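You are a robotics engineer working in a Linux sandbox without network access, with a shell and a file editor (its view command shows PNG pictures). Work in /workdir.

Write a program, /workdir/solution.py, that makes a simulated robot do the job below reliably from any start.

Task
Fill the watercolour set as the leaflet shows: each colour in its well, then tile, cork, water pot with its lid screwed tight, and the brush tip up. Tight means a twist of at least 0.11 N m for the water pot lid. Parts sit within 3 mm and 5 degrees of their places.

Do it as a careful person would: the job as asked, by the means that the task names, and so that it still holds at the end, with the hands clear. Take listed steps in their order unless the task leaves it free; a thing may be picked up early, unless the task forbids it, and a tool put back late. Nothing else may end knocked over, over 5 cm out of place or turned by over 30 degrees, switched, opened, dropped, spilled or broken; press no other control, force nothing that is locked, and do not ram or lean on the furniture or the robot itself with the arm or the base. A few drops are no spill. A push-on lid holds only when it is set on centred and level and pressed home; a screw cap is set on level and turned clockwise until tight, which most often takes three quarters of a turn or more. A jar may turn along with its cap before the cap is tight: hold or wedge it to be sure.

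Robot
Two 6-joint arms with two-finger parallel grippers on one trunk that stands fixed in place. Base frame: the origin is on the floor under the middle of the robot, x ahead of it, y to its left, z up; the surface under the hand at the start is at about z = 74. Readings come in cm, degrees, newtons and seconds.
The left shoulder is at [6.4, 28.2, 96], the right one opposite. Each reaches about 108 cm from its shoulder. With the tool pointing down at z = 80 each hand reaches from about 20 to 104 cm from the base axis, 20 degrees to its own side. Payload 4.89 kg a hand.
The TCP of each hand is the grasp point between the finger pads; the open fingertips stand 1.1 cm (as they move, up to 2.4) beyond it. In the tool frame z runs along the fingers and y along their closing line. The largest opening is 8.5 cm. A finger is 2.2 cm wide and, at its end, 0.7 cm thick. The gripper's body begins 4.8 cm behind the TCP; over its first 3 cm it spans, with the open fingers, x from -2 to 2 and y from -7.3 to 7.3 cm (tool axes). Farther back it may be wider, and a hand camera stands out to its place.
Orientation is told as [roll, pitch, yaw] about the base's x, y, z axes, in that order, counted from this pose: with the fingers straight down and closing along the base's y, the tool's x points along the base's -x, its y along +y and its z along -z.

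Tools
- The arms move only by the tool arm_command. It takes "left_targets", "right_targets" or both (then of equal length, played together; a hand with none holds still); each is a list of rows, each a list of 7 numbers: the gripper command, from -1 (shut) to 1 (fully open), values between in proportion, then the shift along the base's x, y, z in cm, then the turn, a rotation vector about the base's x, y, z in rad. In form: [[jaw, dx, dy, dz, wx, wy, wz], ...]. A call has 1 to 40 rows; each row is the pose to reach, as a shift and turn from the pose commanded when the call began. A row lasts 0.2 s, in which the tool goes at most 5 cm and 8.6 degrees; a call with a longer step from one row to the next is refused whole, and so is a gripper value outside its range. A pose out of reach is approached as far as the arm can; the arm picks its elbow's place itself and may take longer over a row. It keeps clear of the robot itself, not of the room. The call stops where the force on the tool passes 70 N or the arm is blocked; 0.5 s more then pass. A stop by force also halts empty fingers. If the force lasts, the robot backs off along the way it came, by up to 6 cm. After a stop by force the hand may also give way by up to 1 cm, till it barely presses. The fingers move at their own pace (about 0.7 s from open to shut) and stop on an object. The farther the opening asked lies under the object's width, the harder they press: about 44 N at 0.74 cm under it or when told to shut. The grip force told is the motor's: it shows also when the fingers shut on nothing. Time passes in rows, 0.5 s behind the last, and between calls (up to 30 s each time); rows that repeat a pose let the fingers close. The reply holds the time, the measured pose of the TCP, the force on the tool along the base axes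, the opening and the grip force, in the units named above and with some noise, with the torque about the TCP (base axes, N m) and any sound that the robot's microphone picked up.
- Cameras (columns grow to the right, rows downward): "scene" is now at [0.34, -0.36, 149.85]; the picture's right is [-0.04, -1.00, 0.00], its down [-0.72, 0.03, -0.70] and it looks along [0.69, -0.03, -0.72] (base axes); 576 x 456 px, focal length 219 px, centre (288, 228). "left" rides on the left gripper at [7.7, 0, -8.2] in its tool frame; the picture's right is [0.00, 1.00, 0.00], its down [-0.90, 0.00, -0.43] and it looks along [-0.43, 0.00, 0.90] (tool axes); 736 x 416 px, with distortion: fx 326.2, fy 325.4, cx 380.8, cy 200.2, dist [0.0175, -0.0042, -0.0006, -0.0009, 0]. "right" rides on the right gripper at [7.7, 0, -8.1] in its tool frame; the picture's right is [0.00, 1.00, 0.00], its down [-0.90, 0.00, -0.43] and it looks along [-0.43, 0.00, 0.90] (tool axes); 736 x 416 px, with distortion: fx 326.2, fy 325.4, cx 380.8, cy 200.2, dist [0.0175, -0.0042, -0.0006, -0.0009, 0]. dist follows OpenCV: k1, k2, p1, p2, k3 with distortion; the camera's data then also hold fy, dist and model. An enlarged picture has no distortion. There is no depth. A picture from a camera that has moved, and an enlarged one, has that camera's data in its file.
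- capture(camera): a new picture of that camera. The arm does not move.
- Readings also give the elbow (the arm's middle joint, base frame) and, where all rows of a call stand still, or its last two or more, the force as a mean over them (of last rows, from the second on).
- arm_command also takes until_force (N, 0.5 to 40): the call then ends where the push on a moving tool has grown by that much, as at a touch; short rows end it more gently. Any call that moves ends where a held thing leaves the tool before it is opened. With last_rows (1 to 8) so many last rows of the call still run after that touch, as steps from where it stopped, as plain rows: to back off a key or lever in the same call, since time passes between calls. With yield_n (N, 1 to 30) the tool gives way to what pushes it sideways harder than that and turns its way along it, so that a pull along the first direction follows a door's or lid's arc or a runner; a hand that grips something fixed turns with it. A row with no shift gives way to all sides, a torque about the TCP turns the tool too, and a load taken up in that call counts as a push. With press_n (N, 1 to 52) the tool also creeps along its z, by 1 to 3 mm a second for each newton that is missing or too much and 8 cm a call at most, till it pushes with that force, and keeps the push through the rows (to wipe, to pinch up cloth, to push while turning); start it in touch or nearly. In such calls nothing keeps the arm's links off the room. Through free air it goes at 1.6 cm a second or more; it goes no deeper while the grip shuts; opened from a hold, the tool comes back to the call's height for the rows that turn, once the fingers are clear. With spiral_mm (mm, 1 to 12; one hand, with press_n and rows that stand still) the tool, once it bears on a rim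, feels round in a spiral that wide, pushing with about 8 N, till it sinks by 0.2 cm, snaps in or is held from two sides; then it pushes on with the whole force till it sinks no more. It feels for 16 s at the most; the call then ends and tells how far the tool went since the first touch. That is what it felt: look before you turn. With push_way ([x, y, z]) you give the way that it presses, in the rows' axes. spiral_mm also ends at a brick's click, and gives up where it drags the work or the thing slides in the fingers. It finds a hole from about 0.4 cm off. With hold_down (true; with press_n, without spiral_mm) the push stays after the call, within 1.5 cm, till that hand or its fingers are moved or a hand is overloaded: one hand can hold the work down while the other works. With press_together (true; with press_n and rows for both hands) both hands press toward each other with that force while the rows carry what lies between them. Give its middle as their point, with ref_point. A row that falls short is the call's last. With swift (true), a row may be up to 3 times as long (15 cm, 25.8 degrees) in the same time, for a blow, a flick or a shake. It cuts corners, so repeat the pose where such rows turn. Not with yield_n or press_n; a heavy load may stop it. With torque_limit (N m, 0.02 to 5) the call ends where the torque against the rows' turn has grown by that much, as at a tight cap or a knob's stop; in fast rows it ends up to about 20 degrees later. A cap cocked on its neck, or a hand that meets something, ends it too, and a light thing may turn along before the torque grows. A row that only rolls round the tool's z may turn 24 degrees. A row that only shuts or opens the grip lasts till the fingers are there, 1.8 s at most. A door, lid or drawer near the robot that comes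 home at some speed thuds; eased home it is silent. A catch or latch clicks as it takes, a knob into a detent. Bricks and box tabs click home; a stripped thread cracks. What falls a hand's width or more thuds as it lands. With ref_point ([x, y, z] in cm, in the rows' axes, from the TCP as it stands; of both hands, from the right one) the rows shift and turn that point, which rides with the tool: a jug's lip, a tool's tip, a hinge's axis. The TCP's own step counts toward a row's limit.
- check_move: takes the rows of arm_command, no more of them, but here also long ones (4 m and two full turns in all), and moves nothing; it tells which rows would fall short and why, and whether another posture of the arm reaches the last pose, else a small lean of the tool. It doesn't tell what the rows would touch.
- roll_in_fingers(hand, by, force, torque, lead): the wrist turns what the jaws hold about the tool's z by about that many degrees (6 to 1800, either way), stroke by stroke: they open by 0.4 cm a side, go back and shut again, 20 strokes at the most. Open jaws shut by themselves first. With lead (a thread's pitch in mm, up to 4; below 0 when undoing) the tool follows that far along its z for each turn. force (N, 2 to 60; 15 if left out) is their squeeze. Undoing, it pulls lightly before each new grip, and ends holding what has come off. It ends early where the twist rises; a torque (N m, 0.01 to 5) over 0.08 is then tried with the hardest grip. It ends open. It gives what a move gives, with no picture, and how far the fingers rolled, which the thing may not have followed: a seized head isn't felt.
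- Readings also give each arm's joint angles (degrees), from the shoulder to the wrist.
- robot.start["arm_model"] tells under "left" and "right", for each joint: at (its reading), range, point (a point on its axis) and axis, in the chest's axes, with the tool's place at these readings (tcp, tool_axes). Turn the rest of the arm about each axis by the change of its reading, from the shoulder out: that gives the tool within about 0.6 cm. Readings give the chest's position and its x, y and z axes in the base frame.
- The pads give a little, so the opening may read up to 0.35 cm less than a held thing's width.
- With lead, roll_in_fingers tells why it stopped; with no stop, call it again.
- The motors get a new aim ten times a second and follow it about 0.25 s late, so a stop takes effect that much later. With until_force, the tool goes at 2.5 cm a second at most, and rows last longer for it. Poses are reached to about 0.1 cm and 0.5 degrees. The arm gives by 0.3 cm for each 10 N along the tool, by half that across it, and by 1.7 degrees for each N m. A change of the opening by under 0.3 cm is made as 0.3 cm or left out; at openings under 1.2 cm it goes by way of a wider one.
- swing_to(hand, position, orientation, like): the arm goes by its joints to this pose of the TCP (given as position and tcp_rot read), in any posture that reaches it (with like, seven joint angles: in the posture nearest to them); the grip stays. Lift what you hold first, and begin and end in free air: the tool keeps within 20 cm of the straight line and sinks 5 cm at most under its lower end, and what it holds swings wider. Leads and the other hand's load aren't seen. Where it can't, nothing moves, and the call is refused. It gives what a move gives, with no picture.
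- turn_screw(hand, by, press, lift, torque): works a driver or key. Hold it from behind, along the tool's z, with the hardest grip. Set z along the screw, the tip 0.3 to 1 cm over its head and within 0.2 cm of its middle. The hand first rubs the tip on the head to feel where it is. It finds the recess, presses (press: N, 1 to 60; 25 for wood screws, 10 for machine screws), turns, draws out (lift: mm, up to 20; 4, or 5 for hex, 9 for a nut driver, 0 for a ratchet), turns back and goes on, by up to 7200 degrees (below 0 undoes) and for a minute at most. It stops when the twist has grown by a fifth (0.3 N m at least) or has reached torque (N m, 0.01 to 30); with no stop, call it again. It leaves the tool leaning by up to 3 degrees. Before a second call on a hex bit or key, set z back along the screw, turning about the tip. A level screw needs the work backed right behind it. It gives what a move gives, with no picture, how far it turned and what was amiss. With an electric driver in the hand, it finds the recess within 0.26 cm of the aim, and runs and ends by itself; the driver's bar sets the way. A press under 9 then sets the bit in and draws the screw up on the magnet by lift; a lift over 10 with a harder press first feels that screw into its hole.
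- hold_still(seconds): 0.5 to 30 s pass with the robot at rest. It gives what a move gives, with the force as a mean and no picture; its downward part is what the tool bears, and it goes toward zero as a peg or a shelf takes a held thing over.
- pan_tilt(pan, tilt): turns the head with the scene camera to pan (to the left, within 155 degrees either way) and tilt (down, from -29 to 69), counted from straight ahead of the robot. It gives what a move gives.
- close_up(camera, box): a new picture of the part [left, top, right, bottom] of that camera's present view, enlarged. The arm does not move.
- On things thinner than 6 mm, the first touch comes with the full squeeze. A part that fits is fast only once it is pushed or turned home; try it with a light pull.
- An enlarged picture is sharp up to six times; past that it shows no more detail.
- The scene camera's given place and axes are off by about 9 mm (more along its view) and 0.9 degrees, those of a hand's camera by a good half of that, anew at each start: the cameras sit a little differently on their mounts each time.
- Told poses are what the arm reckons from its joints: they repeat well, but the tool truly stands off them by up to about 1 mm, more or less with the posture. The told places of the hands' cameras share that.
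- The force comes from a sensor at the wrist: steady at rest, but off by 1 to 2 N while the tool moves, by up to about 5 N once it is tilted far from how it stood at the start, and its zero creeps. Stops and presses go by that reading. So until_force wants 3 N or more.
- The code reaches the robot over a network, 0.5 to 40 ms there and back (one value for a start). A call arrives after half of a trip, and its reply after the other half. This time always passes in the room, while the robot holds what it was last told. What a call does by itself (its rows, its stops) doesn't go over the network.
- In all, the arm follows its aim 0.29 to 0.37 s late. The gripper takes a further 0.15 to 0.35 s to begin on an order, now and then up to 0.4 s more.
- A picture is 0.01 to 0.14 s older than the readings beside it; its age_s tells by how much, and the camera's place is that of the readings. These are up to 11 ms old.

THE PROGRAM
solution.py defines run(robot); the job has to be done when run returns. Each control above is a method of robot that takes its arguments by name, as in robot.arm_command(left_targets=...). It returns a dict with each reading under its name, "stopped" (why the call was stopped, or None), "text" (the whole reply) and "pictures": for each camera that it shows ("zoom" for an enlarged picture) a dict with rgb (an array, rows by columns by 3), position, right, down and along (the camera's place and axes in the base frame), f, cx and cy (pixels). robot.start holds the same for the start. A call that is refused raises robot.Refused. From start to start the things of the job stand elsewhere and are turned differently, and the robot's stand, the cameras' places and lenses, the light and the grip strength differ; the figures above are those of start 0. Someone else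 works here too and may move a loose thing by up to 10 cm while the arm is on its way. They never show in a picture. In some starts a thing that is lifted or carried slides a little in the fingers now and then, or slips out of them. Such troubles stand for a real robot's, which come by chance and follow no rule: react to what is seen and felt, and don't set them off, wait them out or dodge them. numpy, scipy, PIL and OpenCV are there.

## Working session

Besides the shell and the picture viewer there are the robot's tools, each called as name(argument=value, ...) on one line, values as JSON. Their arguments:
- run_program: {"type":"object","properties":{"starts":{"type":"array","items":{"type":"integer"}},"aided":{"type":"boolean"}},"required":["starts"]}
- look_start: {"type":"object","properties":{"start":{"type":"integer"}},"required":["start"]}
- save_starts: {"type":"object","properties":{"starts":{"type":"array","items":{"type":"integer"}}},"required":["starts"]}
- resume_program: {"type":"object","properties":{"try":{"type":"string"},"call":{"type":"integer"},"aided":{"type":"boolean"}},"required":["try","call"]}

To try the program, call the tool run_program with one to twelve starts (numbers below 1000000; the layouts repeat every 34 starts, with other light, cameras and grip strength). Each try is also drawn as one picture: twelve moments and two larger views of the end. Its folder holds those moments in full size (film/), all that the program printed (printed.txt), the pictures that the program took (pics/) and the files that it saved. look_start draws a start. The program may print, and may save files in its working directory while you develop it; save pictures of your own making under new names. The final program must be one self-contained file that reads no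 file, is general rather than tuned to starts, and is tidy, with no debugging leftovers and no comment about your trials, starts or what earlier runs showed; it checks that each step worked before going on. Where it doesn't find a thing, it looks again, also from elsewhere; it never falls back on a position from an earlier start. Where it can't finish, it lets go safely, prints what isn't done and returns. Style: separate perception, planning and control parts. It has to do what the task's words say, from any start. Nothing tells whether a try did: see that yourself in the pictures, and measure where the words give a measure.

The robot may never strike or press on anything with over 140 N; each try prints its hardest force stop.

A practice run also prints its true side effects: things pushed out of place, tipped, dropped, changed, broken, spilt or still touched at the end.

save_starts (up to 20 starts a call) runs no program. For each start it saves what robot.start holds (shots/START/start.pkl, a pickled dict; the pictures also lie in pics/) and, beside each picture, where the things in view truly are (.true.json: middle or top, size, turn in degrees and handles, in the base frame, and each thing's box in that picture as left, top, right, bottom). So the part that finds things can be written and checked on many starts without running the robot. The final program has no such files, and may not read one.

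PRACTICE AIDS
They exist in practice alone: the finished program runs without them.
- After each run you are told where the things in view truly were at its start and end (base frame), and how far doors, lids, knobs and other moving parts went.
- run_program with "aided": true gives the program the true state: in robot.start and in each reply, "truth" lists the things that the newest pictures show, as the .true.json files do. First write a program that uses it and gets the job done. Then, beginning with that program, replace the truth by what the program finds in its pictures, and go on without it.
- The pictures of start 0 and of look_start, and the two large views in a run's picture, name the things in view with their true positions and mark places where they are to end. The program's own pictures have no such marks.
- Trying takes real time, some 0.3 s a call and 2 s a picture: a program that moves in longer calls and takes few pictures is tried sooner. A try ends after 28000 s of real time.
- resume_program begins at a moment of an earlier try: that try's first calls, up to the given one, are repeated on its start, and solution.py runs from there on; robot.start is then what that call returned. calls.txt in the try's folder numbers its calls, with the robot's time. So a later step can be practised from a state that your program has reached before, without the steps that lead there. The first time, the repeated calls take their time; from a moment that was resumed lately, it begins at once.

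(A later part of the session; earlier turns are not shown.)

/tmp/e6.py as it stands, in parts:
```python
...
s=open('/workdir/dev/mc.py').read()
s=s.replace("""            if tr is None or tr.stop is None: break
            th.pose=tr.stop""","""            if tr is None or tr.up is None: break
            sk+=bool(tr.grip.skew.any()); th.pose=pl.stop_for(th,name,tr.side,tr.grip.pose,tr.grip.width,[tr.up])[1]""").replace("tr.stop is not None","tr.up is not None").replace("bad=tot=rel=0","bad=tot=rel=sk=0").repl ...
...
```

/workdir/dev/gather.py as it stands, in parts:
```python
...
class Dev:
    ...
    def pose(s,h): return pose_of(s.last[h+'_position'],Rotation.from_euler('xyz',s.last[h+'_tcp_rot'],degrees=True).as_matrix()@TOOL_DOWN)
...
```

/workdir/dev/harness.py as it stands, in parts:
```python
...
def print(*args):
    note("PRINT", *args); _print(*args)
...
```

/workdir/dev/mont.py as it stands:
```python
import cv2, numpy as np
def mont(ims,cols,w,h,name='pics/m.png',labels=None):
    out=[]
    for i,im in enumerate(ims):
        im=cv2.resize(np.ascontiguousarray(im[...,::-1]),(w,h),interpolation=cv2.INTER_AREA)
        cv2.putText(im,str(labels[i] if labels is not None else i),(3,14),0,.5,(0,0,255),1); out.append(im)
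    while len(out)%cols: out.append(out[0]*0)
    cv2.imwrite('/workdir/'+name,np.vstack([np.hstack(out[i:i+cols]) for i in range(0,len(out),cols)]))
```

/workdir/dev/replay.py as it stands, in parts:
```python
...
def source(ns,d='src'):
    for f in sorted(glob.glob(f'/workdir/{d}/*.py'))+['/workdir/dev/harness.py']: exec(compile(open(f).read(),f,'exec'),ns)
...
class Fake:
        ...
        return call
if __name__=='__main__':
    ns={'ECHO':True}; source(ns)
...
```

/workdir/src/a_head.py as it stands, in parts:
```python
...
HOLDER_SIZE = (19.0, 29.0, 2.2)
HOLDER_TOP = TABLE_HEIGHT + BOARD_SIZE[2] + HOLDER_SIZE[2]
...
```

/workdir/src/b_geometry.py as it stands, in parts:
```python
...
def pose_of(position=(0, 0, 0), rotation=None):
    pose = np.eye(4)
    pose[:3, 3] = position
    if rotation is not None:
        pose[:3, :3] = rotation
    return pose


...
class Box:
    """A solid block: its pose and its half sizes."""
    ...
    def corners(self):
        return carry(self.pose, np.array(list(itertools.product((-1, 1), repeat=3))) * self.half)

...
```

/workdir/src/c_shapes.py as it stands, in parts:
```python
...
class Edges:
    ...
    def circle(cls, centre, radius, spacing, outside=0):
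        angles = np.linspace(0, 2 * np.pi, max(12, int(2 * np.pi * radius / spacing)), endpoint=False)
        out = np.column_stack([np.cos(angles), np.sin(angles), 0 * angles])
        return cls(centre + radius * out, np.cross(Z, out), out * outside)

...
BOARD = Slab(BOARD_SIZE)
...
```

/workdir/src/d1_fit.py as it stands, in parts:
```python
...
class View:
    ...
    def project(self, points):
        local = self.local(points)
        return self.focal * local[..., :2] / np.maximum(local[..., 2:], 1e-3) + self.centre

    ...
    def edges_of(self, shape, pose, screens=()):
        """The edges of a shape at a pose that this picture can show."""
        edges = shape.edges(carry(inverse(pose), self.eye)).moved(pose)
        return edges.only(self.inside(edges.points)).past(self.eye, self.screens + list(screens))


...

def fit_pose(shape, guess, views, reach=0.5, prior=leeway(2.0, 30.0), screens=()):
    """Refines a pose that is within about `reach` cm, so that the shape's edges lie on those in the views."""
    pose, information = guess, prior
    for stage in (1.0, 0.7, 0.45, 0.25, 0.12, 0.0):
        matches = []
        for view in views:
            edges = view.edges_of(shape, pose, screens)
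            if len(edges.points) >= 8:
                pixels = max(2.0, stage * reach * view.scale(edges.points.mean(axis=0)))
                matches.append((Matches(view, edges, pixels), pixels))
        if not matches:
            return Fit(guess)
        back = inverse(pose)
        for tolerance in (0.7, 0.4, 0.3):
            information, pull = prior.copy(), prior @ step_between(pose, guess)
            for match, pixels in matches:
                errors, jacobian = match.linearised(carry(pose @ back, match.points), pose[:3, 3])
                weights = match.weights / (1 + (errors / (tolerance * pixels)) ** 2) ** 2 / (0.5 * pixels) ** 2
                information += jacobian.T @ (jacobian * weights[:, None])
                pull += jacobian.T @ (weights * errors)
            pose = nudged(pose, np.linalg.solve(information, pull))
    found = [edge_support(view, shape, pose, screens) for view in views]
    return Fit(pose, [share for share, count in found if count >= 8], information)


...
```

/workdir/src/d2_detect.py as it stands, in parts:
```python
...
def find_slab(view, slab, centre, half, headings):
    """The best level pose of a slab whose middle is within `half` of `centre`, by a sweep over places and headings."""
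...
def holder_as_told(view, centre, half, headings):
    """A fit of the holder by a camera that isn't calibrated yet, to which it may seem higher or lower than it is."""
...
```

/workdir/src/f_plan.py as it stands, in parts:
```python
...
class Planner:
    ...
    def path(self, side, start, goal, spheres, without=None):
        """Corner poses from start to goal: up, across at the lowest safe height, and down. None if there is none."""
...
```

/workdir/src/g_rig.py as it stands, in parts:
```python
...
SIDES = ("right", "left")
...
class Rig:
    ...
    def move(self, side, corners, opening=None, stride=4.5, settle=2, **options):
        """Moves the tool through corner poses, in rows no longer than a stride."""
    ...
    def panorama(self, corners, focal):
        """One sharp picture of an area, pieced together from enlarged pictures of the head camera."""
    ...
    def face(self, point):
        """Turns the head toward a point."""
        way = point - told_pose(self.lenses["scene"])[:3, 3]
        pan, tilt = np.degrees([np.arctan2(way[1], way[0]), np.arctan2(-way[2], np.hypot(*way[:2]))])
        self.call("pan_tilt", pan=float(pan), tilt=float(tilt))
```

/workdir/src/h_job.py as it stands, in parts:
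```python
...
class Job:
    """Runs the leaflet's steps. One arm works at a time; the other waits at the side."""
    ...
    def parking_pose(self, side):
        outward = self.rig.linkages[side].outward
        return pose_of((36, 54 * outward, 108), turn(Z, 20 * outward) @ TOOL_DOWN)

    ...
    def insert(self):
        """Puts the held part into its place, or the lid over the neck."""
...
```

```bash
cd /workdir && cut -c1-260 runs/046_start5002/notes.txt | head -60; python3 - <<'EOF'
import sys; sys.path.insert(0,'/workdir/dev')
from mont import *
import cv2,glob,numpy as np
fs=sorted(glob.glob('/workdir/runs/046_start5002/pics/*_zoom.png'))
ims=[np.clip(cv2.imread(fs[i])[...,::-1]*1.25,0,255).astype(np.uint8) for i in (0,1,4,5,8,9,10,13,15)]
mont(ims,3,520,330)
EOF
```

```text
0: PRINT MODE e1.25 /workdir/runs/046_start5002
6: find_set 0.92 0.72
38: calibration [0.94 0.90 0.95 0.98 0.96 0.94 0.99 0.94 0.95 0.98 0.96]
38: gains {'scene': array([1.01866551, 0.97483925, 1.00649524]), 'right': array([0.99475872, 0.99296104, 1.01228024]), 'left': array([0.99366423, 0.98746602, 1.01886976])}
38: holder [79.65 -12.01 77.13] 0.05 board [83.15 -36.14 74.93] 0.05
38: seen [[pink pan(73.40,8.15,74.86 h176 t0) 0.91 2.18] [teal pan(81.29,8.12,75.02 h176 t1) 0.90 2.57] [beige pan(80.52,-50.40,75.62 h-36 t2) 0.81 1.35] [yellow pan(74.41,-43.65,75.69 h-45 t1) 0.79 0.70] [grey pan(92.96,-27.62,75.70 h-45 t1) 0.75 0.86] [brown
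38: dropped [] explained 0 0
43: inspect pan(71.04,-49.31,75.69 h-177 t2) [0.99 1.00] pan(71.11,-49.25,75.73 h-176 t0)
43: colours [[1 purple] [36 blue]]
47: inspect pan(92.53,-11.09,76.14 h-96 t24) [0.18 0.20] pan(92.84,-11.01,76.23 h-91 t21)
49: seen []
49: dropped [] explained 0 0
51: seen [[red pan(90.95,-50.60,75.73 h0 t1) 0.82 0.21]]
51: dropped [] explained 0 0
53: seen [[grey pan(93.03,-27.42,75.91 h136 t3) 0.83 0.18]]
53: dropped [] explained 0 0
55: seen [[orange pan(99.56,14.80,75.43 h48 t22) 0.75 1.40] [grey pan(97.54,12.86,75.55 h-140 t28) 0.57 4.97] [blue pan(105.61,1.84,75.22 h-107 t166) 0.70 8.00] [tile tile(101.46,3.01,75.18 h176 t6) 0.57 0.00]]
55: dropped [] explained 0 0
60: inspect pan(97.54,12.86,75.55 h-140 t28) [0.06 0.10] pan(97.17,12.84,76.31 h-149 t25)
64: inspect pan(105.61,1.84,75.22 h-107 t166) [0.46 0.45] pan(104.96,2.24,75.98 h-103 t11)
68: inspect tile(101.46,3.01,75.18 h176 t6) [0.37 0.54] tile(100.98,3.29,75.71 h180 t4)
70: seen []
70: dropped [] explained 0 0
72: seen [[yellow pan(74.52,-44.06,75.51 h-47 t2) 0.94 0.53] [black pan(90.65,-39.57,76.26 h111 t16) 0.64 3.60]]
72: dropped [[cork(89.66,-3.49,77.24 h11 t29) 0.57]] explained 0 0
77: inspect pan(90.65,-39.57,76.26 h111 t16) [0.06 0.13] pan(90.52,-39.81,77.31 h112 t19)
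79: seen [[beige pan(80.59,-50.33,75.72 h143 t2) 0.95 0.59]]
79: dropped [] explained 0 0
81: seen [[black pan(90.63,-35.85,76.42 h77 t19) 0.60 2.14] [blue pan(91.09,-29.52,75.97 h134 t172) 0.57 8.00]]
81: dropped [] explained 0 0
85: inspect pan(90.63,-35.85,76.42 h77 t19) [0.05 0.03] pan(90.40,-35.58,76.76 h82 t15)
89: inspect pan(91.09,-29.52,75.97 h134 t172) [0.27 0.11] pan(91.35,-29.44,75.98 h135 t16)
91: seen [[red pan(90.91,-50.58,75.77 h180 t2) 0.90 0.51] [blue pan(88.85,-38.68,76.33 h24 t92) 0.57 8.00]]
91: dropped [] explained 0 0
95: inspect pan(88.85,-38.68,76.33 h24 t92) [0.57 0.04] pan(88.33,-39.69,77.81 h24 t91)
97: seen []
97: dropped [] explained 0 0
99: seen []
99: dropped [] explained 0 0
101: seen [[blue pan(43.79,-78.16,76.11 h-150 t93) 0.67 8.00] [black pan(46.59,-77.82,75.42 h-0 t108) 0.57 8.00]]
101: dropped [] explained 0 0
105: inspect pan(43.79,-78.16,76.11 h-150 t93) [0.33 0.00] pan(43.68,-78.33,76.20 h124 t87)
106:   text arm_command the right forearm leant on something, up to 108 N | hardest press of base, trunk or arm so far: 55 N | stops so far: 1 | stopped in row 5 (right hand): the arm was blocked (forearm on something outside); the commanded pose is now the me
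106: PRINT the hand didn't arrive (stopped in row 5 (right hand): the arm was blocked (forearm on something outside); the commanded pose is now the measured one); starting again
107:   text arm_command hardest press of base, trunk or arm so far: 55 N | stops so far: 1
108:   text arm_command hardest press of base, trunk or arm so far: 55 N | stops so far: 1
109:   text pan_tilt hardest press of base, trunk or arm so far: 55 N | stops so far: 1
112: find_set 0.91 0.82
113:   text pan_tilt hardest press of base, trunk or arm so far: 55 N | stops so far: 1
121:   text arm_command hardest press of base, trunk or arm so far: 55 N | stops so far: 1
123:   text arm_command hardest press of base, trunk or arm so far: 55 N | stops so far: 1
125:   text arm_command hardest press of base, trunk or arm so far: 55 N | stops so far: 1
127:   text arm_command hardest press of base, trunk or arm so far: 55 N | stops so far: 1
129:   text arm_command hardest press of base, trunk or arm so far: 55 N | stops so far: 1
131:   text arm_command hardest press of base, trunk or arm so far: 55 N | stops so far: 1
132:   text arm_command hardest press of base, trunk or arm so far: 55 N | stops so far: 1
134:   text arm_command hardest press of base, trunk or arm so far: 55 N | stops so far: 1
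136:   text arm_command hardest press of base, trunk or arm so far: 55 N | stops so far: 1
138:   text arm_command hardest press of base, trunk or arm so far: 55 N | stops so far: 1
140:   text arm_command hardest press of base, trunk or arm so far: 55 N | stops so far: 1
```

View /workdir/pics/m.png

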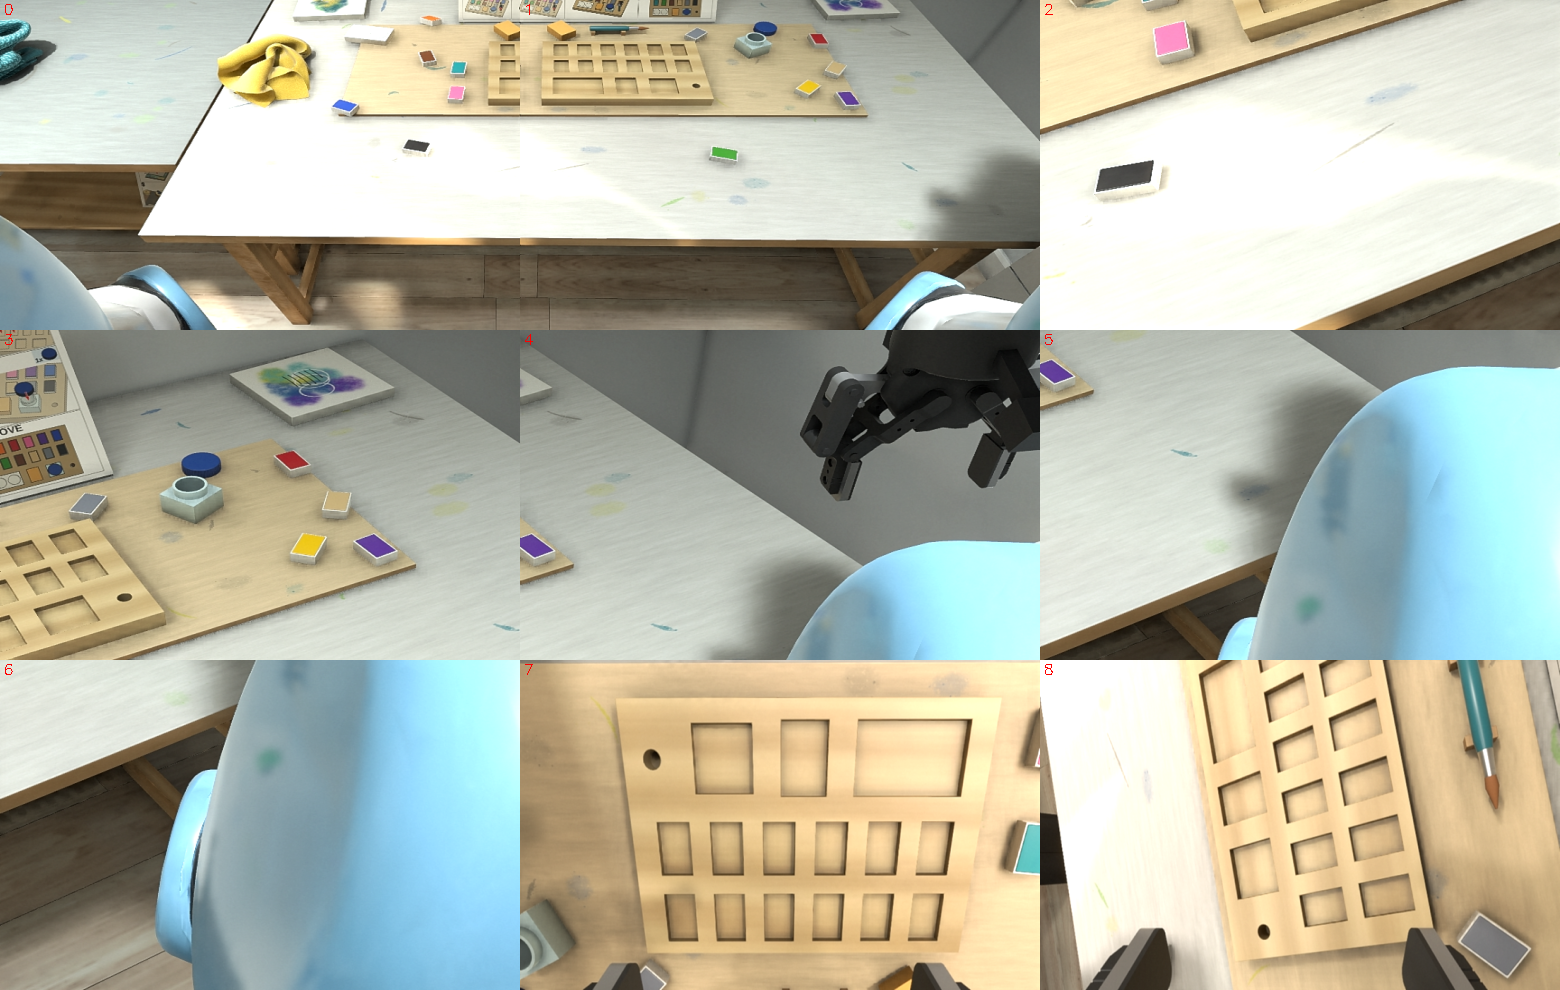

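```bash
cd /workdir && grep -v "hardest press" runs/046_start5002/notes.txt | cut -c1-240 | sed -n '48,100p'; grep -h "holder \[.*board" runs/0[1-4]*/notes.txt | sed 's/[][]/ /g' | awk '{printf "%.1f %.1f %s\n", $8-$3, $9-$4, int($11-$6)}' | sort | uniq -c | sort -rn | head -20;  grep -h find_set runs/0[1-4]*/notes.txt | awk '{print $4}' | sort -n | uniq -c | head -12
```

```text
141: seen [[orange pan(98.88,12.72,75.42 h-134 t22) 0.93 4.29] [teal pan(80.06,6.14,75.66 h-3 t1) 0.90 2.17] [yellow pan(74.61,-46.43,75.72 h-46 t1) 0.89 0.48] [red pan(92.60,-54.20,74.77 h179 t2) 0.87 0.25] [pink pan(71.96,6.15,75.75 h-4 t
141: dropped [[tile(104.77,-60.95,75.51 h89 t6) 0.72]] explained 0 0
146: inspect pan(98.60,-14.37,75.20 h-85 t12) [0.18 0.24] pan(98.52,-14.38,75.36 h-80 t23)
148: seen []
148: dropped [] explained 0 0
150: seen [[grey pan(92.46,-27.57,75.93 h135 t1) 0.93 0.06] [brush brush(94.29,-12.57,76.82 h-4 t84) 0.83 0.00]]
150: dropped [] explained 0 0
152: seen [[brown pan(83.99,14.06,75.88 h18 t1) 0.97 4.55]]
152: dropped [[tile(104.98,32.13,75.30 h-80 t13) 0.65]] explained 0 0
155: seen []
155: dropped [] explained 0 0
157: seen [[pink pan(72.77,8.58,75.05 h-4 t1) 0.77 0.64]]
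157: dropped [[pan(80.54,8.63,75.25 h-6 t1) 0.82]] explained 0 0
162: inspect pan(92.60,-54.20,74.77 h179 t2) [0.14 0.02] pan(92.58,-53.88,75.04 h-172 t26)
162: PRINT red: the part isn't where it was seen; looking again
171: refind holder 0.33 0.71 [79.28 -14.06 77.26]
171: gone pan(92.46,-27.57,75.93 h135 t1)
171: gone pan(83.99,14.06,75.88 h18 t1)
171: gone pan(72.77,8.58,75.05 h-4 t1)
171: gone pan(80.54,8.63,75.25 h-6 t1)
171: seen [[pink pan(71.65,6.12,76.06 h176 t2) 0.93 2.22] [red pan(92.54,-54.20,74.80 h180 t1) 0.88 0.28] [beige pan(81.61,-53.79,75.37 h142 t10) 0.82 1.30] [grey pan(93.10,-29.95,75.77 h-47 t7) 0.82 2.71] [green pan(56.55,-28.05,75.22 h-10
171: dropped [[brush(95.69,-15.11,75.86 h2 t91) 0.79] [pan(96.65,-33.52,76.15 h79 t25) 0.55]] explained 0 0
175: inspect pan(92.54,-54.20,74.80 h180 t1) [0.01 0.10] pan(91.94,-53.83,75.37 h180 t10)
179: inspect pan(96.65,-33.52,76.15 h79 t25) [0.05 0.02] pan(96.71,-33.56,76.07 h82 t30)
181: seen [[black pan(58.35,13.45,74.74 h75 t1) 0.83 2.80]]
181: dropped [] explained 0 0
185: inspect pan(83.85,12.18,75.67 h-161 t1) [0.77 0.88] pan(84.21,13.98,75.51 h-162 t1)
185: colours [[5 brown] [12 red]]
185: PRINT rival pan(92.25,-12.56,76.22 h-93 t25)
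189: inspect pan(92.25,-12.56,76.22 h-93 t25) [0.13 0.11] pan(92.33,-12.45,76.33 h-90 t13)
191: seen []
191: dropped [[lid(99.95,29.71,75.76 h-127 t32) 0.71]] explained 0 0
193: seen [[grey pan(92.67,-28.02,75.91 h135 t3) 0.94 0.28] [brush brush(94.76,-12.91,76.03 h2 t94) 0.96 0.00]]
193: dropped [] explained 0 0
195: seen []
195: dropped [] explained 0 0
198: seen []
198: dropped [] explained 0 0
200: seen [[red pan(72.55,8.60,74.97 h-5 t0) 1.00 7.90] [teal pan(80.50,8.58,75.10 h-5 t1) 0.89 0.49]]
200: dropped [] explained 0 0
205: inspect pan(72.55,8.60,74.97 h-5 t0) [0.91 0.25] pan(72.36,7.86,75.47 h177 t18)
205: PRINT red: the part isn't where it was seen; looking again
214: gone pan(84.21,13.98,75.51 h-162 t1)
214: gone pan(58.35,13.45,74.74 h75 t1)
214: gone brush(94.76,-12.91,76.03 h2 t94)
214: gone pan(92.67,-28.02,75.91 h135 t3)
214: gone pan(80.50,8.58,75.10 h-5 t1)
214: seen [[red pan(92.54,-54.20,74.80 h180 t2) 0.86 0.25] [grey pan(93.01,-29.96,75.80 h-46 t2) 0.78 1.00] [purple pan(72.05,-52.79,74.87 h-175 t2) 0.77 0.45] [brown pan(83.88,12.18,75.65 h-161 t1) 0.75 1.59] [brush brush(95.58,-15.07,75.9
214: dropped [] explained 0 0
216: seen [[black pan(92.70,-26.81,75.86 h134 t3) 0.93 5.79] [brush brush(95.07,-12.71,75.96 h1 t91) 0.85 0.00]]
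216: dropped [[lid(95.59,-40.96,75.62 h77 t1) 0.99] [pan(74.74,-42.58,75.61 h-47 t6) 0.81] [pan(71.47,-48.10,75.61 h6 t5) 0.80] [pan(80.71,-48.67,75.97 h-35 t3) 0.73] [pot(88.04,-36.46,76.49 h115 t1) 0.60]] explained 0 0
218: seen [[brush brush(94.75,-12.57,75.90 h1 t91) 0.90 0.00]]
218: dropped [] explained 0 0
     78 3.5 0.0 0
     24 3.5 -0.0 0
      3 3.4 6.8 178
      2 3.4 0.1 0
      2 3.4 -0.3 1
      1 3.5 -24.1 0
      1 3.3 -0.4 1
      1 3.3 -0.3 1
      1 3.1 0.2 0
      1 0.63
      2 0.66
      1 0.67
      5 0.68
      8 0.69
      4 0.70
      2 0.71
      4 0.72
      2 0.74
      1 0.75
      1 0.77
      1 0.78
```

```bash
cd /workdir && cat > dev/t62.py <<'EOF'
import sys; sys.path.insert(0,'/workdir/dev')
from replay import *
ns={}; source(ns); globals().update({k:v for k,v in ns.items() if k not in('print','run','__name__')})
class Bad(Fake):
    def reply(s,i):
        r=Fake.reply(s,i)
        for p in r['pictures'].values(): p['rgb']=np.clip(p['rgb']*s.e+.5,0,255).astype(np.uint8)
        return r
ims=[]
for e in (1.0,1.25):
    f=Bad('runs/046_start5002'); f.e=e
    job=Job(f); rig=job.rig
    for side in SIDES: rig.move(side,[job.parking_pose(side)])
    centre=np.array((72,0,HOLDER_TOP)); rig.face(centre)
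    view=rig.panorama(Box(pose_of(centre),(33,66,0)).corners(),650)
    holder=holder_as_told(view,centre,(28,45),range(0,360,3))
    under=holder.pose[:3,3]-Z*HOLDER_SIZE[2]
    plain=ns['fit_pose']
    def fp(shape,pose,views,*a,**k):
        r=plain(shape,pose,views,*a,**k); print(e,ns['_fmt'](pose),ns['_fmt'](r.pose),r.support); return r
    ns['fit_pose']=fp
    board=find_slab(view,BOARD,under,(12,28),np.arange(-45,45,1.5))
    ns['fit_pose']=plain
    im=(view.image*255).astype(np.uint8).copy()
    for p in view.project(view.edges_of(BOARD,board.pose).points): cv2.circle(im,(int(p[0]),int(p[1])),1,(255,0,0),-1)
    ims.append(im); print(ns['_fmt'](holder.pose),holder.support)
mont(ims,1,1300,480)
EOF
python3 dev/t62.py
```

```text
1.0 <82.0,-7.4,76.1 h2 z[0.0, 0.0, 1.0]> <81.7,-7.9,76.4 h2 z[-0.01, -0.01, 1.0]> 0.5828972458839417
1.0 <82.4,-39.8,76.1 h0 z[0.0, 0.0, 1.0]> <83.1,-39.7,75.7 h0 z[-0.01, 0.0, 1.0]> 0.7183560729026794
1.0 <82.0,-39.4,76.1 h-2 z[0.0, 0.0, 1.0]> <82.1,-39.7,76.2 h0 z[-0.01, -0.01, 1.0]> 0.5739411115646362
1.0 <82.4,-7.8,76.1 h3 z[0.0, 0.0, 1.0]> <82.4,-7.6,76.1 h2 z[-0.01, 0.01, 1.0]> 0.46172428131103516
1.0 <82.0,-39.8,76.1 h-3 z[0.0, 0.0, 1.0]> <81.6,-39.8,76.7 h-0 z[0.0, -0.02, 1.0]> 0.5539924502372742
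<78.8,-14.2,78.3 h-0 z[-0.0, 0.02, 1.0]> 0.9151769280433655
1.25 <82.0,-7.4,76.1 h2 z[0.0, 0.0, 1.0]> <81.7,-7.9,76.4 h2 z[-0.01, -0.01, 1.0]> 0.5899503827095032
1.25 <82.4,-39.8,76.1 h0 z[0.0, 0.0, 1.0]> <83.1,-39.7,75.7 h0 z[-0.01, 0.0, 1.0]> 0.7238302826881409
1.25 <82.0,-39.4,76.1 h-2 z[0.0, 0.0, 1.0]> <82.1,-39.7,76.2 h0 z[-0.01, -0.01, 1.0]> 0.5817330479621887
1.25 <82.4,-7.8,76.1 h3 z[0.0, 0.0, 1.0]> <82.4,-7.7,76.1 h2 z[-0.01, 0.0, 1.0]> 0.4577006995677948
1.25 <82.0,-39.8,76.1 h-3 z[0.0, 0.0, 1.0]> <81.6,-39.8,76.7 h-0 z[0.0, -0.02, 1.0]> 0.5640267729759216
<78.8,-14.2,78.3 h-0 z[-0.0, 0.02, 1.0]> 0.9179855585098267
```

View /workdir/pics/m.png

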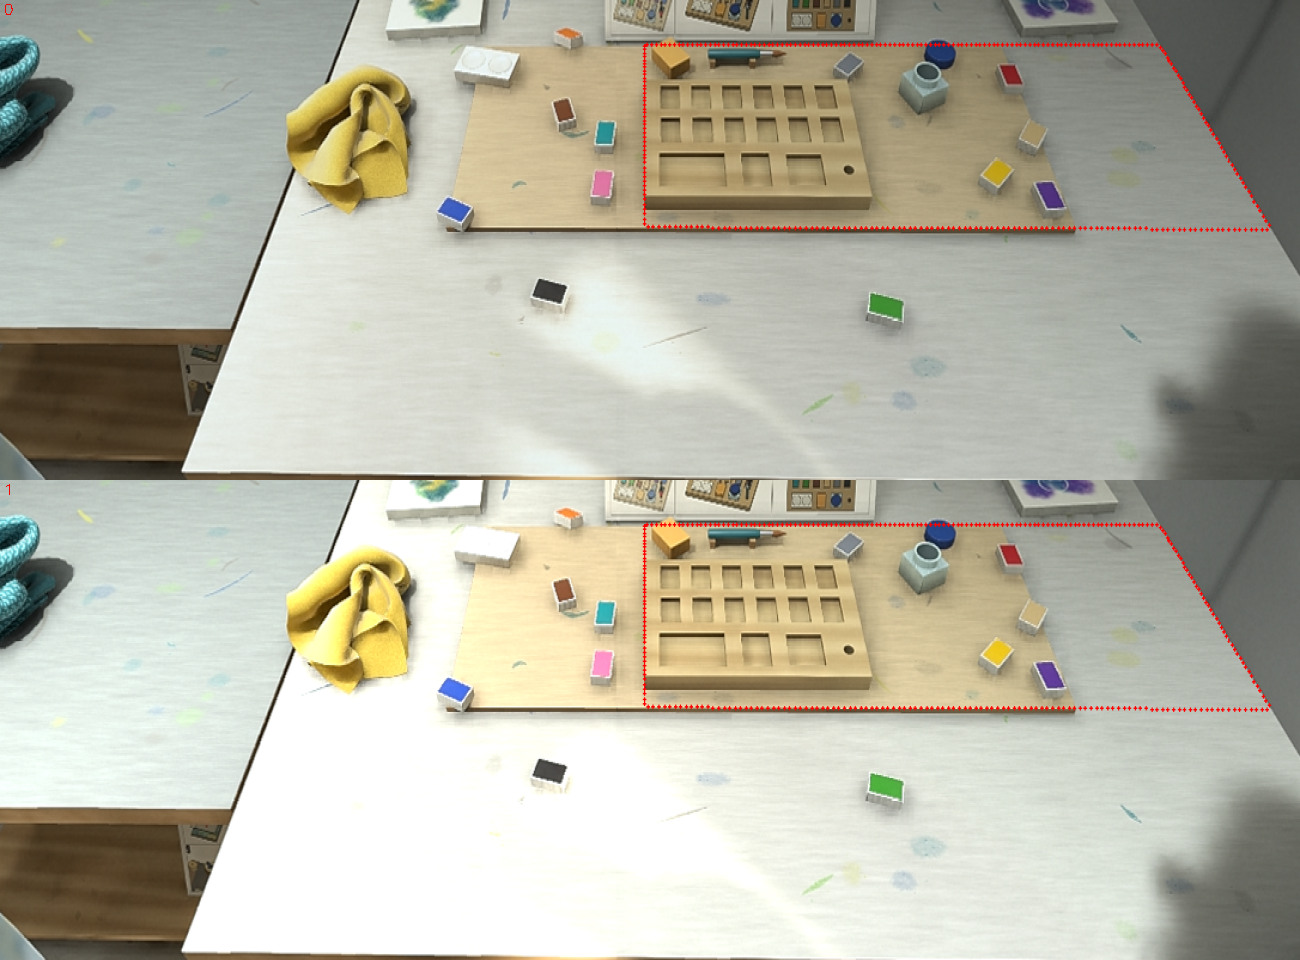

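```bash
cd /workdir; cat src/e_kin.py; sed -n 1,235p src/f_plan.py
```

```text
# --------------------------------------------------------------------------------------
# Planning
# --------------------------------------------------------------------------------------

MAX_OPENING = 8.52
RELEASE = 0.7           # how much wider than a part the jaws open to let go of it in its place
SQUEEZE = 0.9           # how much narrower than a part they are told to shut
STAND_OFF = 3.5         # the length of the straight way along the tool to and from a part
GIVE = 0.15             # how much of the planned clearance a real grip may use up
LID_GRIP_HEIGHT = 0.3   # the fingertips over the lid's lower edge
LID_REGRIP = 0.65       # the fingertips over the pot's shoulder when they take the lid anew
LID_STROKE = 150        # degrees that the wrist turns to either side while screwing
LID_PRESS = 4.0         # newtons on the lid while it turns
DRAG_PRESS = 5.0        # newtons on a part while the shut fingers drag it
DEAD_END = 100.0        # the cost of a stop from which a part can't go straight into its place


class Linkage:
    """Closed-form kinematics of one arm in its elbow-up posture, from the robot's arm model."""

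    def __init__(self, start, side):
        model = start["arm_model"][side]
        points = np.array(model["point"]) + start["chest position"]
        axes = np.array(model["axis"])
        tcp = np.array(model["tcp"]) + start["chest position"]
        self.outward = 1.0 if side == "left" else -1.0
        self.base = points[0]
        across = axes[1]

        def in_plane(vector):
            return np.linalg.norm(vector - across * (vector @ across))

        self.upper = in_plane(points[3] - points[1])
        self.fore = in_plane(points[4] - points[3])
        self.wrist_link = abs((points[6] - points[5]) @ axes[5])
        self.hand_link = abs((tcp - points[5]) @ axes[6])
        self.offset = abs((tcp - self.base) @ across)
        self.spin_limit = model["range"][6][1]

    def wrist_frame(self, position, approach):
        """Wrist centre, the arm plane's inward normal and the last but one joint axis."""
        centre = position - self.hand_link * approach
        way = centre[:2] - self.base[:2]
        sine = self.offset / max(np.linalg.norm(way), self.offset)
        azimuth = np.arctan2(way[1], way[0]) + self.outward * np.arcsin(sine)
        right = np.array([np.sin(azimuth), -np.cos(azimuth), 0.0])
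        return centre, self.outward * right, unit(np.cross(right, approach))

    def spin(self, pose):
        """The last joint's angle at a tool pose."""
        _, _, axis = self.wrist_frame(pose[:3, 3], pose[:3, 2])
        return np.degrees(np.arctan2(pose[:3, 1] @ axis, -pose[:3, 0] @ axis))

    def with_spin(self, position, approach, spin):
        _, _, axis = self.wrist_frame(position, approach)
        x_axis = turn(approach, spin) @ -axis
        return pose_of(position, np.column_stack([x_axis, np.cross(approach, x_axis), approach]))

    def slack(self, pose, spare=15):
        """How much farther (cm) the arm could stretch or fold at a tool pose; below 0 if it can't get there."""
        centre, inward, axis = self.wrist_frame(pose[:3, 3], pose[:3, 2])
        span = np.linalg.norm(centre - self.wrist_link * axis - self.offset * inward - self.base)
        if abs(self.spin(pose)) > self.spin_limit - spare or abs(pose[:3, 2] @ inward) > 0.9:
            return -10.0
        return min(self.upper + self.fore - span, span - 20.0)

    def wrist_spheres(self, pose):
        """Spheres (x, y, z, radius) that cover the wrist's housings and the forearm's end."""
        centre, inward, axis = self.wrist_frame(pose[:3, 3], pose[:3, 2])
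        bend = centre - self.wrist_link * axis
        points = [centre, centre - 3 * pose[:3, 2], bend, bend - 3 * axis, bend - self.offset * inward]
        return np.column_stack([points, np.full(len(points), 6.0)])

    def between(self, start, end, share):
        """A pose on the way from start to end, along which the last joint stays inside its range."""
        position, approach = (start[:3, column] + share * (end - start)[:3, column] for column in (3, 2))
        return self.with_spin(position, unit(approach), self.spin(start) + share * (self.spin(end) - self.spin(start)))

    def steps(self, start, end, stride, degrees=8.0):
        """Poses from start (left out) to end, no farther apart than a stride and some degrees."""
        count = max(1, int(abs(self.spin(end) - self.spin(start)) / degrees))
        while True:
            poses = [self.between(start, end, (index + 1) / count) for index in range(count)]
            longest = np.max([gap_between(*pair) for pair in zip([start] + poses, poses)], axis=0)
            excess = (longest / (stride, degrees)).max()
            if excess <= 1:
                return poses
            count = max(count + 1, int(count * excess))

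def fingertip(opening):
    """How far the fingertips stand beyond the TCP; they swing forward as they close."""
    return np.sqrt(5.75 ** 2 - (opening / 2 - 0.57) ** 2) - 3.3


def finger_screens(opening, margin):
    """Boxes in the tool frame that cover the fingers as the cameras see them."""
    tip, half = fingertip(opening), opening / 2
    return [box for sign in (-1, 1) for box in (
        Box.between((-1.25, sign * (half - margin), tip + 0.15), (1.25, sign * (half + 1.55), tip - 4)),
        Box.between((-2.0, sign * (half - 0.3), tip - 3.9), (2.0, sign * (half + 3.5), -9)))]


@functools.lru_cache(maxsize=256)
def hand_spheres(opening):
    """Spheres (x, y, z, radius) in the tool frame that cover the gripper, with room to spare away from the fingers."""
    tip, half = fingertip(opening), opening / 2
    spheres = []
    for sign in (-1, 1):
        for x, back in itertools.product((-1.05, -0.5, 0, 0.5, 1.05), (0, 0.6, 1.3, 2.2, 3.2)):
            thickness = 0.75 if back < 0.5 or abs(x) > 1 else 1.3
            spheres += [(x, sign * half, tip - back, 0.05), (x, sign * (half + thickness), tip - back, 0.05)]
        knuckle = np.linspace((half + 2.3, tip - 4.6), (5.8 + 0.2 * half, -7 - 0.35 * half), 4)
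        spheres += [(x, sign * y, z, 1.2) for x in (-1.1, 1.1) for y, z in knuckle]
        spheres += [(0, sign * 2.3, z, 2.5) for z in (-6.8, -9)] + [(-4.3, sign, z, 2.0) for z in (-9, -11)]
    spheres += [(0, 0, z, 4.4) for z in (-13, -16.5, -20)] + [(8.4, 0, -9.6, 2.6), (5.3, 0, -11, 1.6)]
    return np.array(spheres)


def load_spheres(shape, in_hand):
    """Spheres in the tool frame on the outline of a held part."""
    grid = np.array(list(itertools.product(np.linspace(-1, 1, 3), np.linspace(-1, 1, 3), np.linspace(-1, 1, 5))))
    points = carry(in_hand @ shape.body.pose, grid * shape.body.half)
    return np.column_stack([points, np.zeros(len(points))])


def outline_spheres(shape, pose):
    """Spheres that follow a lying part's outline closely."""
    if shape is not BRUSH:
        return load_spheres(shape, pose)
    along = np.linspace(shape.body.half[0], shape.size[2], 20)
    return np.column_stack([carry(pose, np.outer(along, Z)), np.interp(along, *np.transpose(shape.profile))])


def moved_spheres(spheres, pose):
    return np.column_stack([carry(pose, spheres[:, :3]), spheres[:, 3]])


class Obstacles:
    """Many boxes, for quick tests of clearance."""

    def __init__(self, boxes):
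        self.centres = np.array([box.pose[:3, 3] for box in boxes])
        self.axes = np.array([box.pose[:3, :3] for box in boxes])
        self.halves = np.array([box.half for box in boxes])

    def clearance(self, spheres):
        excess = np.abs((spheres[None, :, :3] - self.centres[:, None]) @ self.axes) - self.halves[:, None]
        distance = np.sqrt((np.maximum(excess, 0) ** 2).sum(axis=2)) + np.minimum(excess.max(axis=2), 0)
        return (distance - spheres[:, 3]).min()


class Grip:
    """A way to hold a part: the tool's pose in the part's frame, the width between the pads, and how awkward it is.

    A skewed grip closes askew to the part's sides, so it has to span more, and turns the part as it closes.
    """

    def __init__(self, tips, closing, approach, width, cost=0.0, skew=np.zeros(3)):
        rotation = np.column_stack([np.cross(closing, approach), closing, approach])
        self.pose = pose_of(tips - approach * fingertip(width), rotation)
        self.width, self.cost, self.skew = width, cost, skew
        angle = np.linalg.norm(skew)
        self.span = width / np.cos(angle) + 3.2 * np.tan(angle)


def block_grip(shape, closing, approach, floors, slide=0.0, skew=np.zeros(3)):
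    """A grip over a part's middle whose fingertips stay above floors, given as (normal, height over that face)."""
    width, twist = np.abs(closing) @ shape.size, Rotation.from_rotvec(skew)
    closing, approach = twist.apply([closing, approach])
    across = np.cross(closing, approach)
    tips = shape.body.pose[:3, 3] + slide * across
    for normal, height in floors:
        face = shape.body.pose[:3, 3] @ normal - np.abs(normal) @ shape.body.half
        tips = tips + normal * (face + height + 1.05 * abs(across @ normal) - tips @ normal)
    return Grip(tips, closing, approach, width, 2 * abs(slide) + 10 * np.linalg.norm(skew), skew)


def seating_grips(shape):
    """Grips with which a part can be put into its place."""
    if shape is BRUSH:
        for angle, depth in itertools.product((56, 51), (0.9, 0.4, -0.2)):
            approach = turn(Y, angle) @ -Z
            yield Grip(Z * 3.6 + approach * depth, Y, approach, shape.size[0], 3 * (0.9 - depth) + (56 - angle) / 3)
        return
    heights = {LID: (LID_GRIP_HEIGHT,), POT: (1.1, 2.0), CORK: (0.9, 1.4)}.get(shape, (0.45, 0.8))
    for closing, height in itertools.product((Y, X) if shape.folds == 2 else (Y,), heights):
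        for pitch in (0,) if shape is LID else (0, 8, -8, 16, -16):
            if np.abs(closing) @ shape.size < 7:
                grip = block_grip(shape, closing, turn(closing, pitch) @ -Z, [(Z, height)])
                grip.cost = abs(pitch) / 6 + 0.5 * (closing is X) + 1.5 * (height > heights[0])
                yield grip


def moving_grips(shape, up, new_up, skews=(0,), rise=0.0):
    """Grips for moving a part that lies with one axis up to where it lies with another; `rise` sets them higher."""
    skews = [np.radians(skew) * up for skew in skews]
    if up @ new_up < 0.5:
        closing = np.cross(up, new_up)
        for angle, skew in itertools.product((45, 38, 52), skews) if np.abs(closing) @ shape.size < 7 else ():
            yield block_grip(shape, closing, turn(closing, angle) @ -up, [(up, 0.25), (new_up, 0.25)], skew=skew)
        return
    height = 0.12 if shape is BRUSH else max(0.4, np.abs(up) @ shape.size - (2.0 if shape is POT else 0.9))
    closings = [axis for axis in (X, Y, Z) if abs(axis @ up) < 0.5 and axis @ shape.size < 7]
    slides = (1.3, 2.8, 4.3) if shape is BRUSH else (0, 0.7, -0.7)
    closings = closings[:1] if shape.folds > 2 and abs(up[2]) > 0.5 else closings
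    for closing, sign, pitch, slide, skew in itertools.product(closings, (1, -1), range(-55, 56, 11), slides, skews):
        floor = up, height * np.cos(np.radians(pitch)) ** 2 + rise
        yield block_grip(shape, sign * closing, turn(closing, pitch) @ -up, [floor], slide * sign, skew)


def fingers_first(name, grip_pose, width):
    """How far over its seat a part still is when the fingertips are about to meet the holder."""
    lowest = carry(grip_pose, [(x, 0, fingertip(width)) for x in (-1.05, 1.05)])[:, 2].min()
    return 0.0 if name == "lid" else float(np.clip(depth_of(name) + 0.12 - lowest, 0, 0.5))


def up_axis(pose):
    """The axis of a part that points upward most."""
    index = np.abs(pose[2, :3]).argmax()
    return np.eye(3)[index] * np.sign(pose[2, index])


def x_side_up(pose):
    """The pose of a lying round part, rolled so that its x axis points upward."""
    across = unit(np.cross(pose[:3, 2], Z))
    return pose_of(pose[:3, 3], np.column_stack([np.cross(across, pose[:3, 2]), across, pose[:3, 2]]))


def handled_as(shape, pose):
    """The like poses of a part that its grips can be laid on."""
    if up_axis(pose)[2] != 0:
        return likenesses(shape, pose)
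    if isinstance(shape, Round):
        return [x_side_up(pose) @ pose_of(rotation=turn(Z, roll)) for roll in (0, -15, 15, -30, 30)]
    return [pose]


class Transfer:
    """One arm's move of a part: its grip, the jaws' opening, and the axis to be up at a stop (None: to its place)."""

    def __init__(self, side, tool, grip, opening, cost):
        self.side, self.tool, self.grip, self.opening, self.cost = side, tool, grip, opening, cost
        self.up = None


def finger_room(shape, pose, obstacles):
    """The most room that the open hand finds round a part when it comes from straight above."""
    up = up_axis(pose)
    return max(obstacles.clearance(moved_spheres(hand_spheres(grip.span + 1.1), pose @ grip.pose))
               for grip in moving_grips(shape, up, up) if grip.pose[:3, 2] @ up < -0.99)


class Drag:
    """A stroke of the shut fingers on top of a part: the tool's first and last poses, and where the part goes."""

    def __init__(self, side, tips, rotation, stroke, outcome):
        self.side, self.outcome = side, outcome
        self.first = pose_of(tips - fingertip(0) * rotation[:, 2], rotation)
        self.last = shifted(self.first, stroke)


def drags(thing, sides, way, rolls):
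    """The strokes that would shift a part by a way.

    Where it rolls, the fingertips go twice as far as it does, and end with their rear edge on it.
    """
    shape, pose, direction = thing.shape, thing.pose, unit(way)
    if shape is BRUSH:
        top = carry(pose, Z * 4.0) + Z * shape.body.half[0]
    else:
        top = middle_of(shape, pose) + Z * sag_of(shape, pose[:3, :3])
    for side, spin, lean in itertools.product(sides, range(0, 360, 180 if rolls else 90), (0, 10, -10)):
        level = turn(Z, spin) @ np.column_stack([direction, np.cross(-Z, direction), -Z])
        for offset in [1.1 * direction - way] if rolls else np.outer((0, 0.7, -0.7), level[:, 0]):
            yield Drag(side, top + offset, level @ turn(Y, lean), 2 * way if rolls else way, shifted(pose, way))


class Planner:
    """Chooses viewpoints, grips, stops on the table and paths."""

    def __init__(self, linkages, cameras, place):
        self.linkages, self.cameras, self.place = linkages, cameras, place

    def clearance(self, side, tool, spheres, obstacles):
        return obstacles.clearance(np.vstack([moved_spheres(spheres, tool), self.linkages[side].wrist_spheres(tool)]))

    def strain(self, side, tool, openings, obstacles, reserve=0.8):
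        """The cost of working at a tool pose, coming along the tool and leaving upward; infinite if impossible."""
        linkage = self.linkages[side]
        backed = tool @ pose_of(-Z * STAND_OFF)
        slack = min(linkage.slack(pose) for pose in (tool, backed, shifted(tool, 6 * Z)))
        if slack < reserve or tool[2, 2] > -0.45:
            return np.inf
        clearance = np.inf
        for pose, opening in [(tool, opening) for opening in openings] + [(backed, openings[0])]:
            clearance = min(clearance, self.clearance(side, pose, hand_spheres(opening), obstacles))
            if clearance < 0:
                return np.inf
        posture = angle_between(tool[:3, 2], -Z) / 12 + abs(linkage.spin(tool)) / 60 + 2 / slack
        return posture + 4 * max(0, 0.3 - clearance)

    def best_tool(self, side, poses, grip_pose, openings, obstacles, reserve=0.8, shunned=()):
        """The least strain, with its tool pose, of a grip on any of several poses of a part.

        A tool pose like one that is shunned costs more; like two of them, it is ruled out.
        """
        options = []
        for tool in (pose @ grip_pose for pose in poses):
            strain = self.strain(side, tool, openings, obstacles, reserve)
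            gaps = [gap_between(tool, other) for other in shunned] if np.isfinite(strain) else []
            misses = sum(distance < 1.5 and angle < 25 for distance, angle in gaps)
            options.append((strain + 4 * misses if misses < 2 else np.inf, tool))
        return min(options, key=lambda option: option[0], default=(np.inf, None))

    def pickup(self, side, poses, grip, obstacles):
        """The best way for one arm to take a part, in any of its like poses, with a grip; or None."""
        for room, extra in ((1.8, 0.0), (1.1, 1.0), (0.7, 3.0)):
            openings = min(grip.span + room, MAX_OPENING), grip.width
            cost, tool = self.best_tool(side, poses, grip.pose, openings, obstacles, shunned=self.place.shunned)
            if np.isfinite(cost):
                return Transfer(side, tool, grip, openings[0], cost + extra + grip.cost)
        return None
```

```bash
cd /workdir && python3 - <<'EOF'
import sys; sys.path.insert(0,'/workdir/dev')
from mont import *
import cv2,glob,numpy as np
ims=[cv2.imread('/workdir/runs/046_start5002/pics/000_scene.png')[...,::-1]]+[cv2.imread(f'/workdir/shots/{i}/pics/000_scene.png')[...,::-1] for i in (0,3,13,20,27)]
mont(ims,3,520,410)
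EOF
ls runs/046_start5002/film | head -20
```

```text
00_0s.png
01_29s.png
02_91s.png
03_139s.png
04_209s.png
05_293s.png
06_416s.png
07_535s.png
08_597s.png
09_669s.png
10_743s.png
11_818s.png
```

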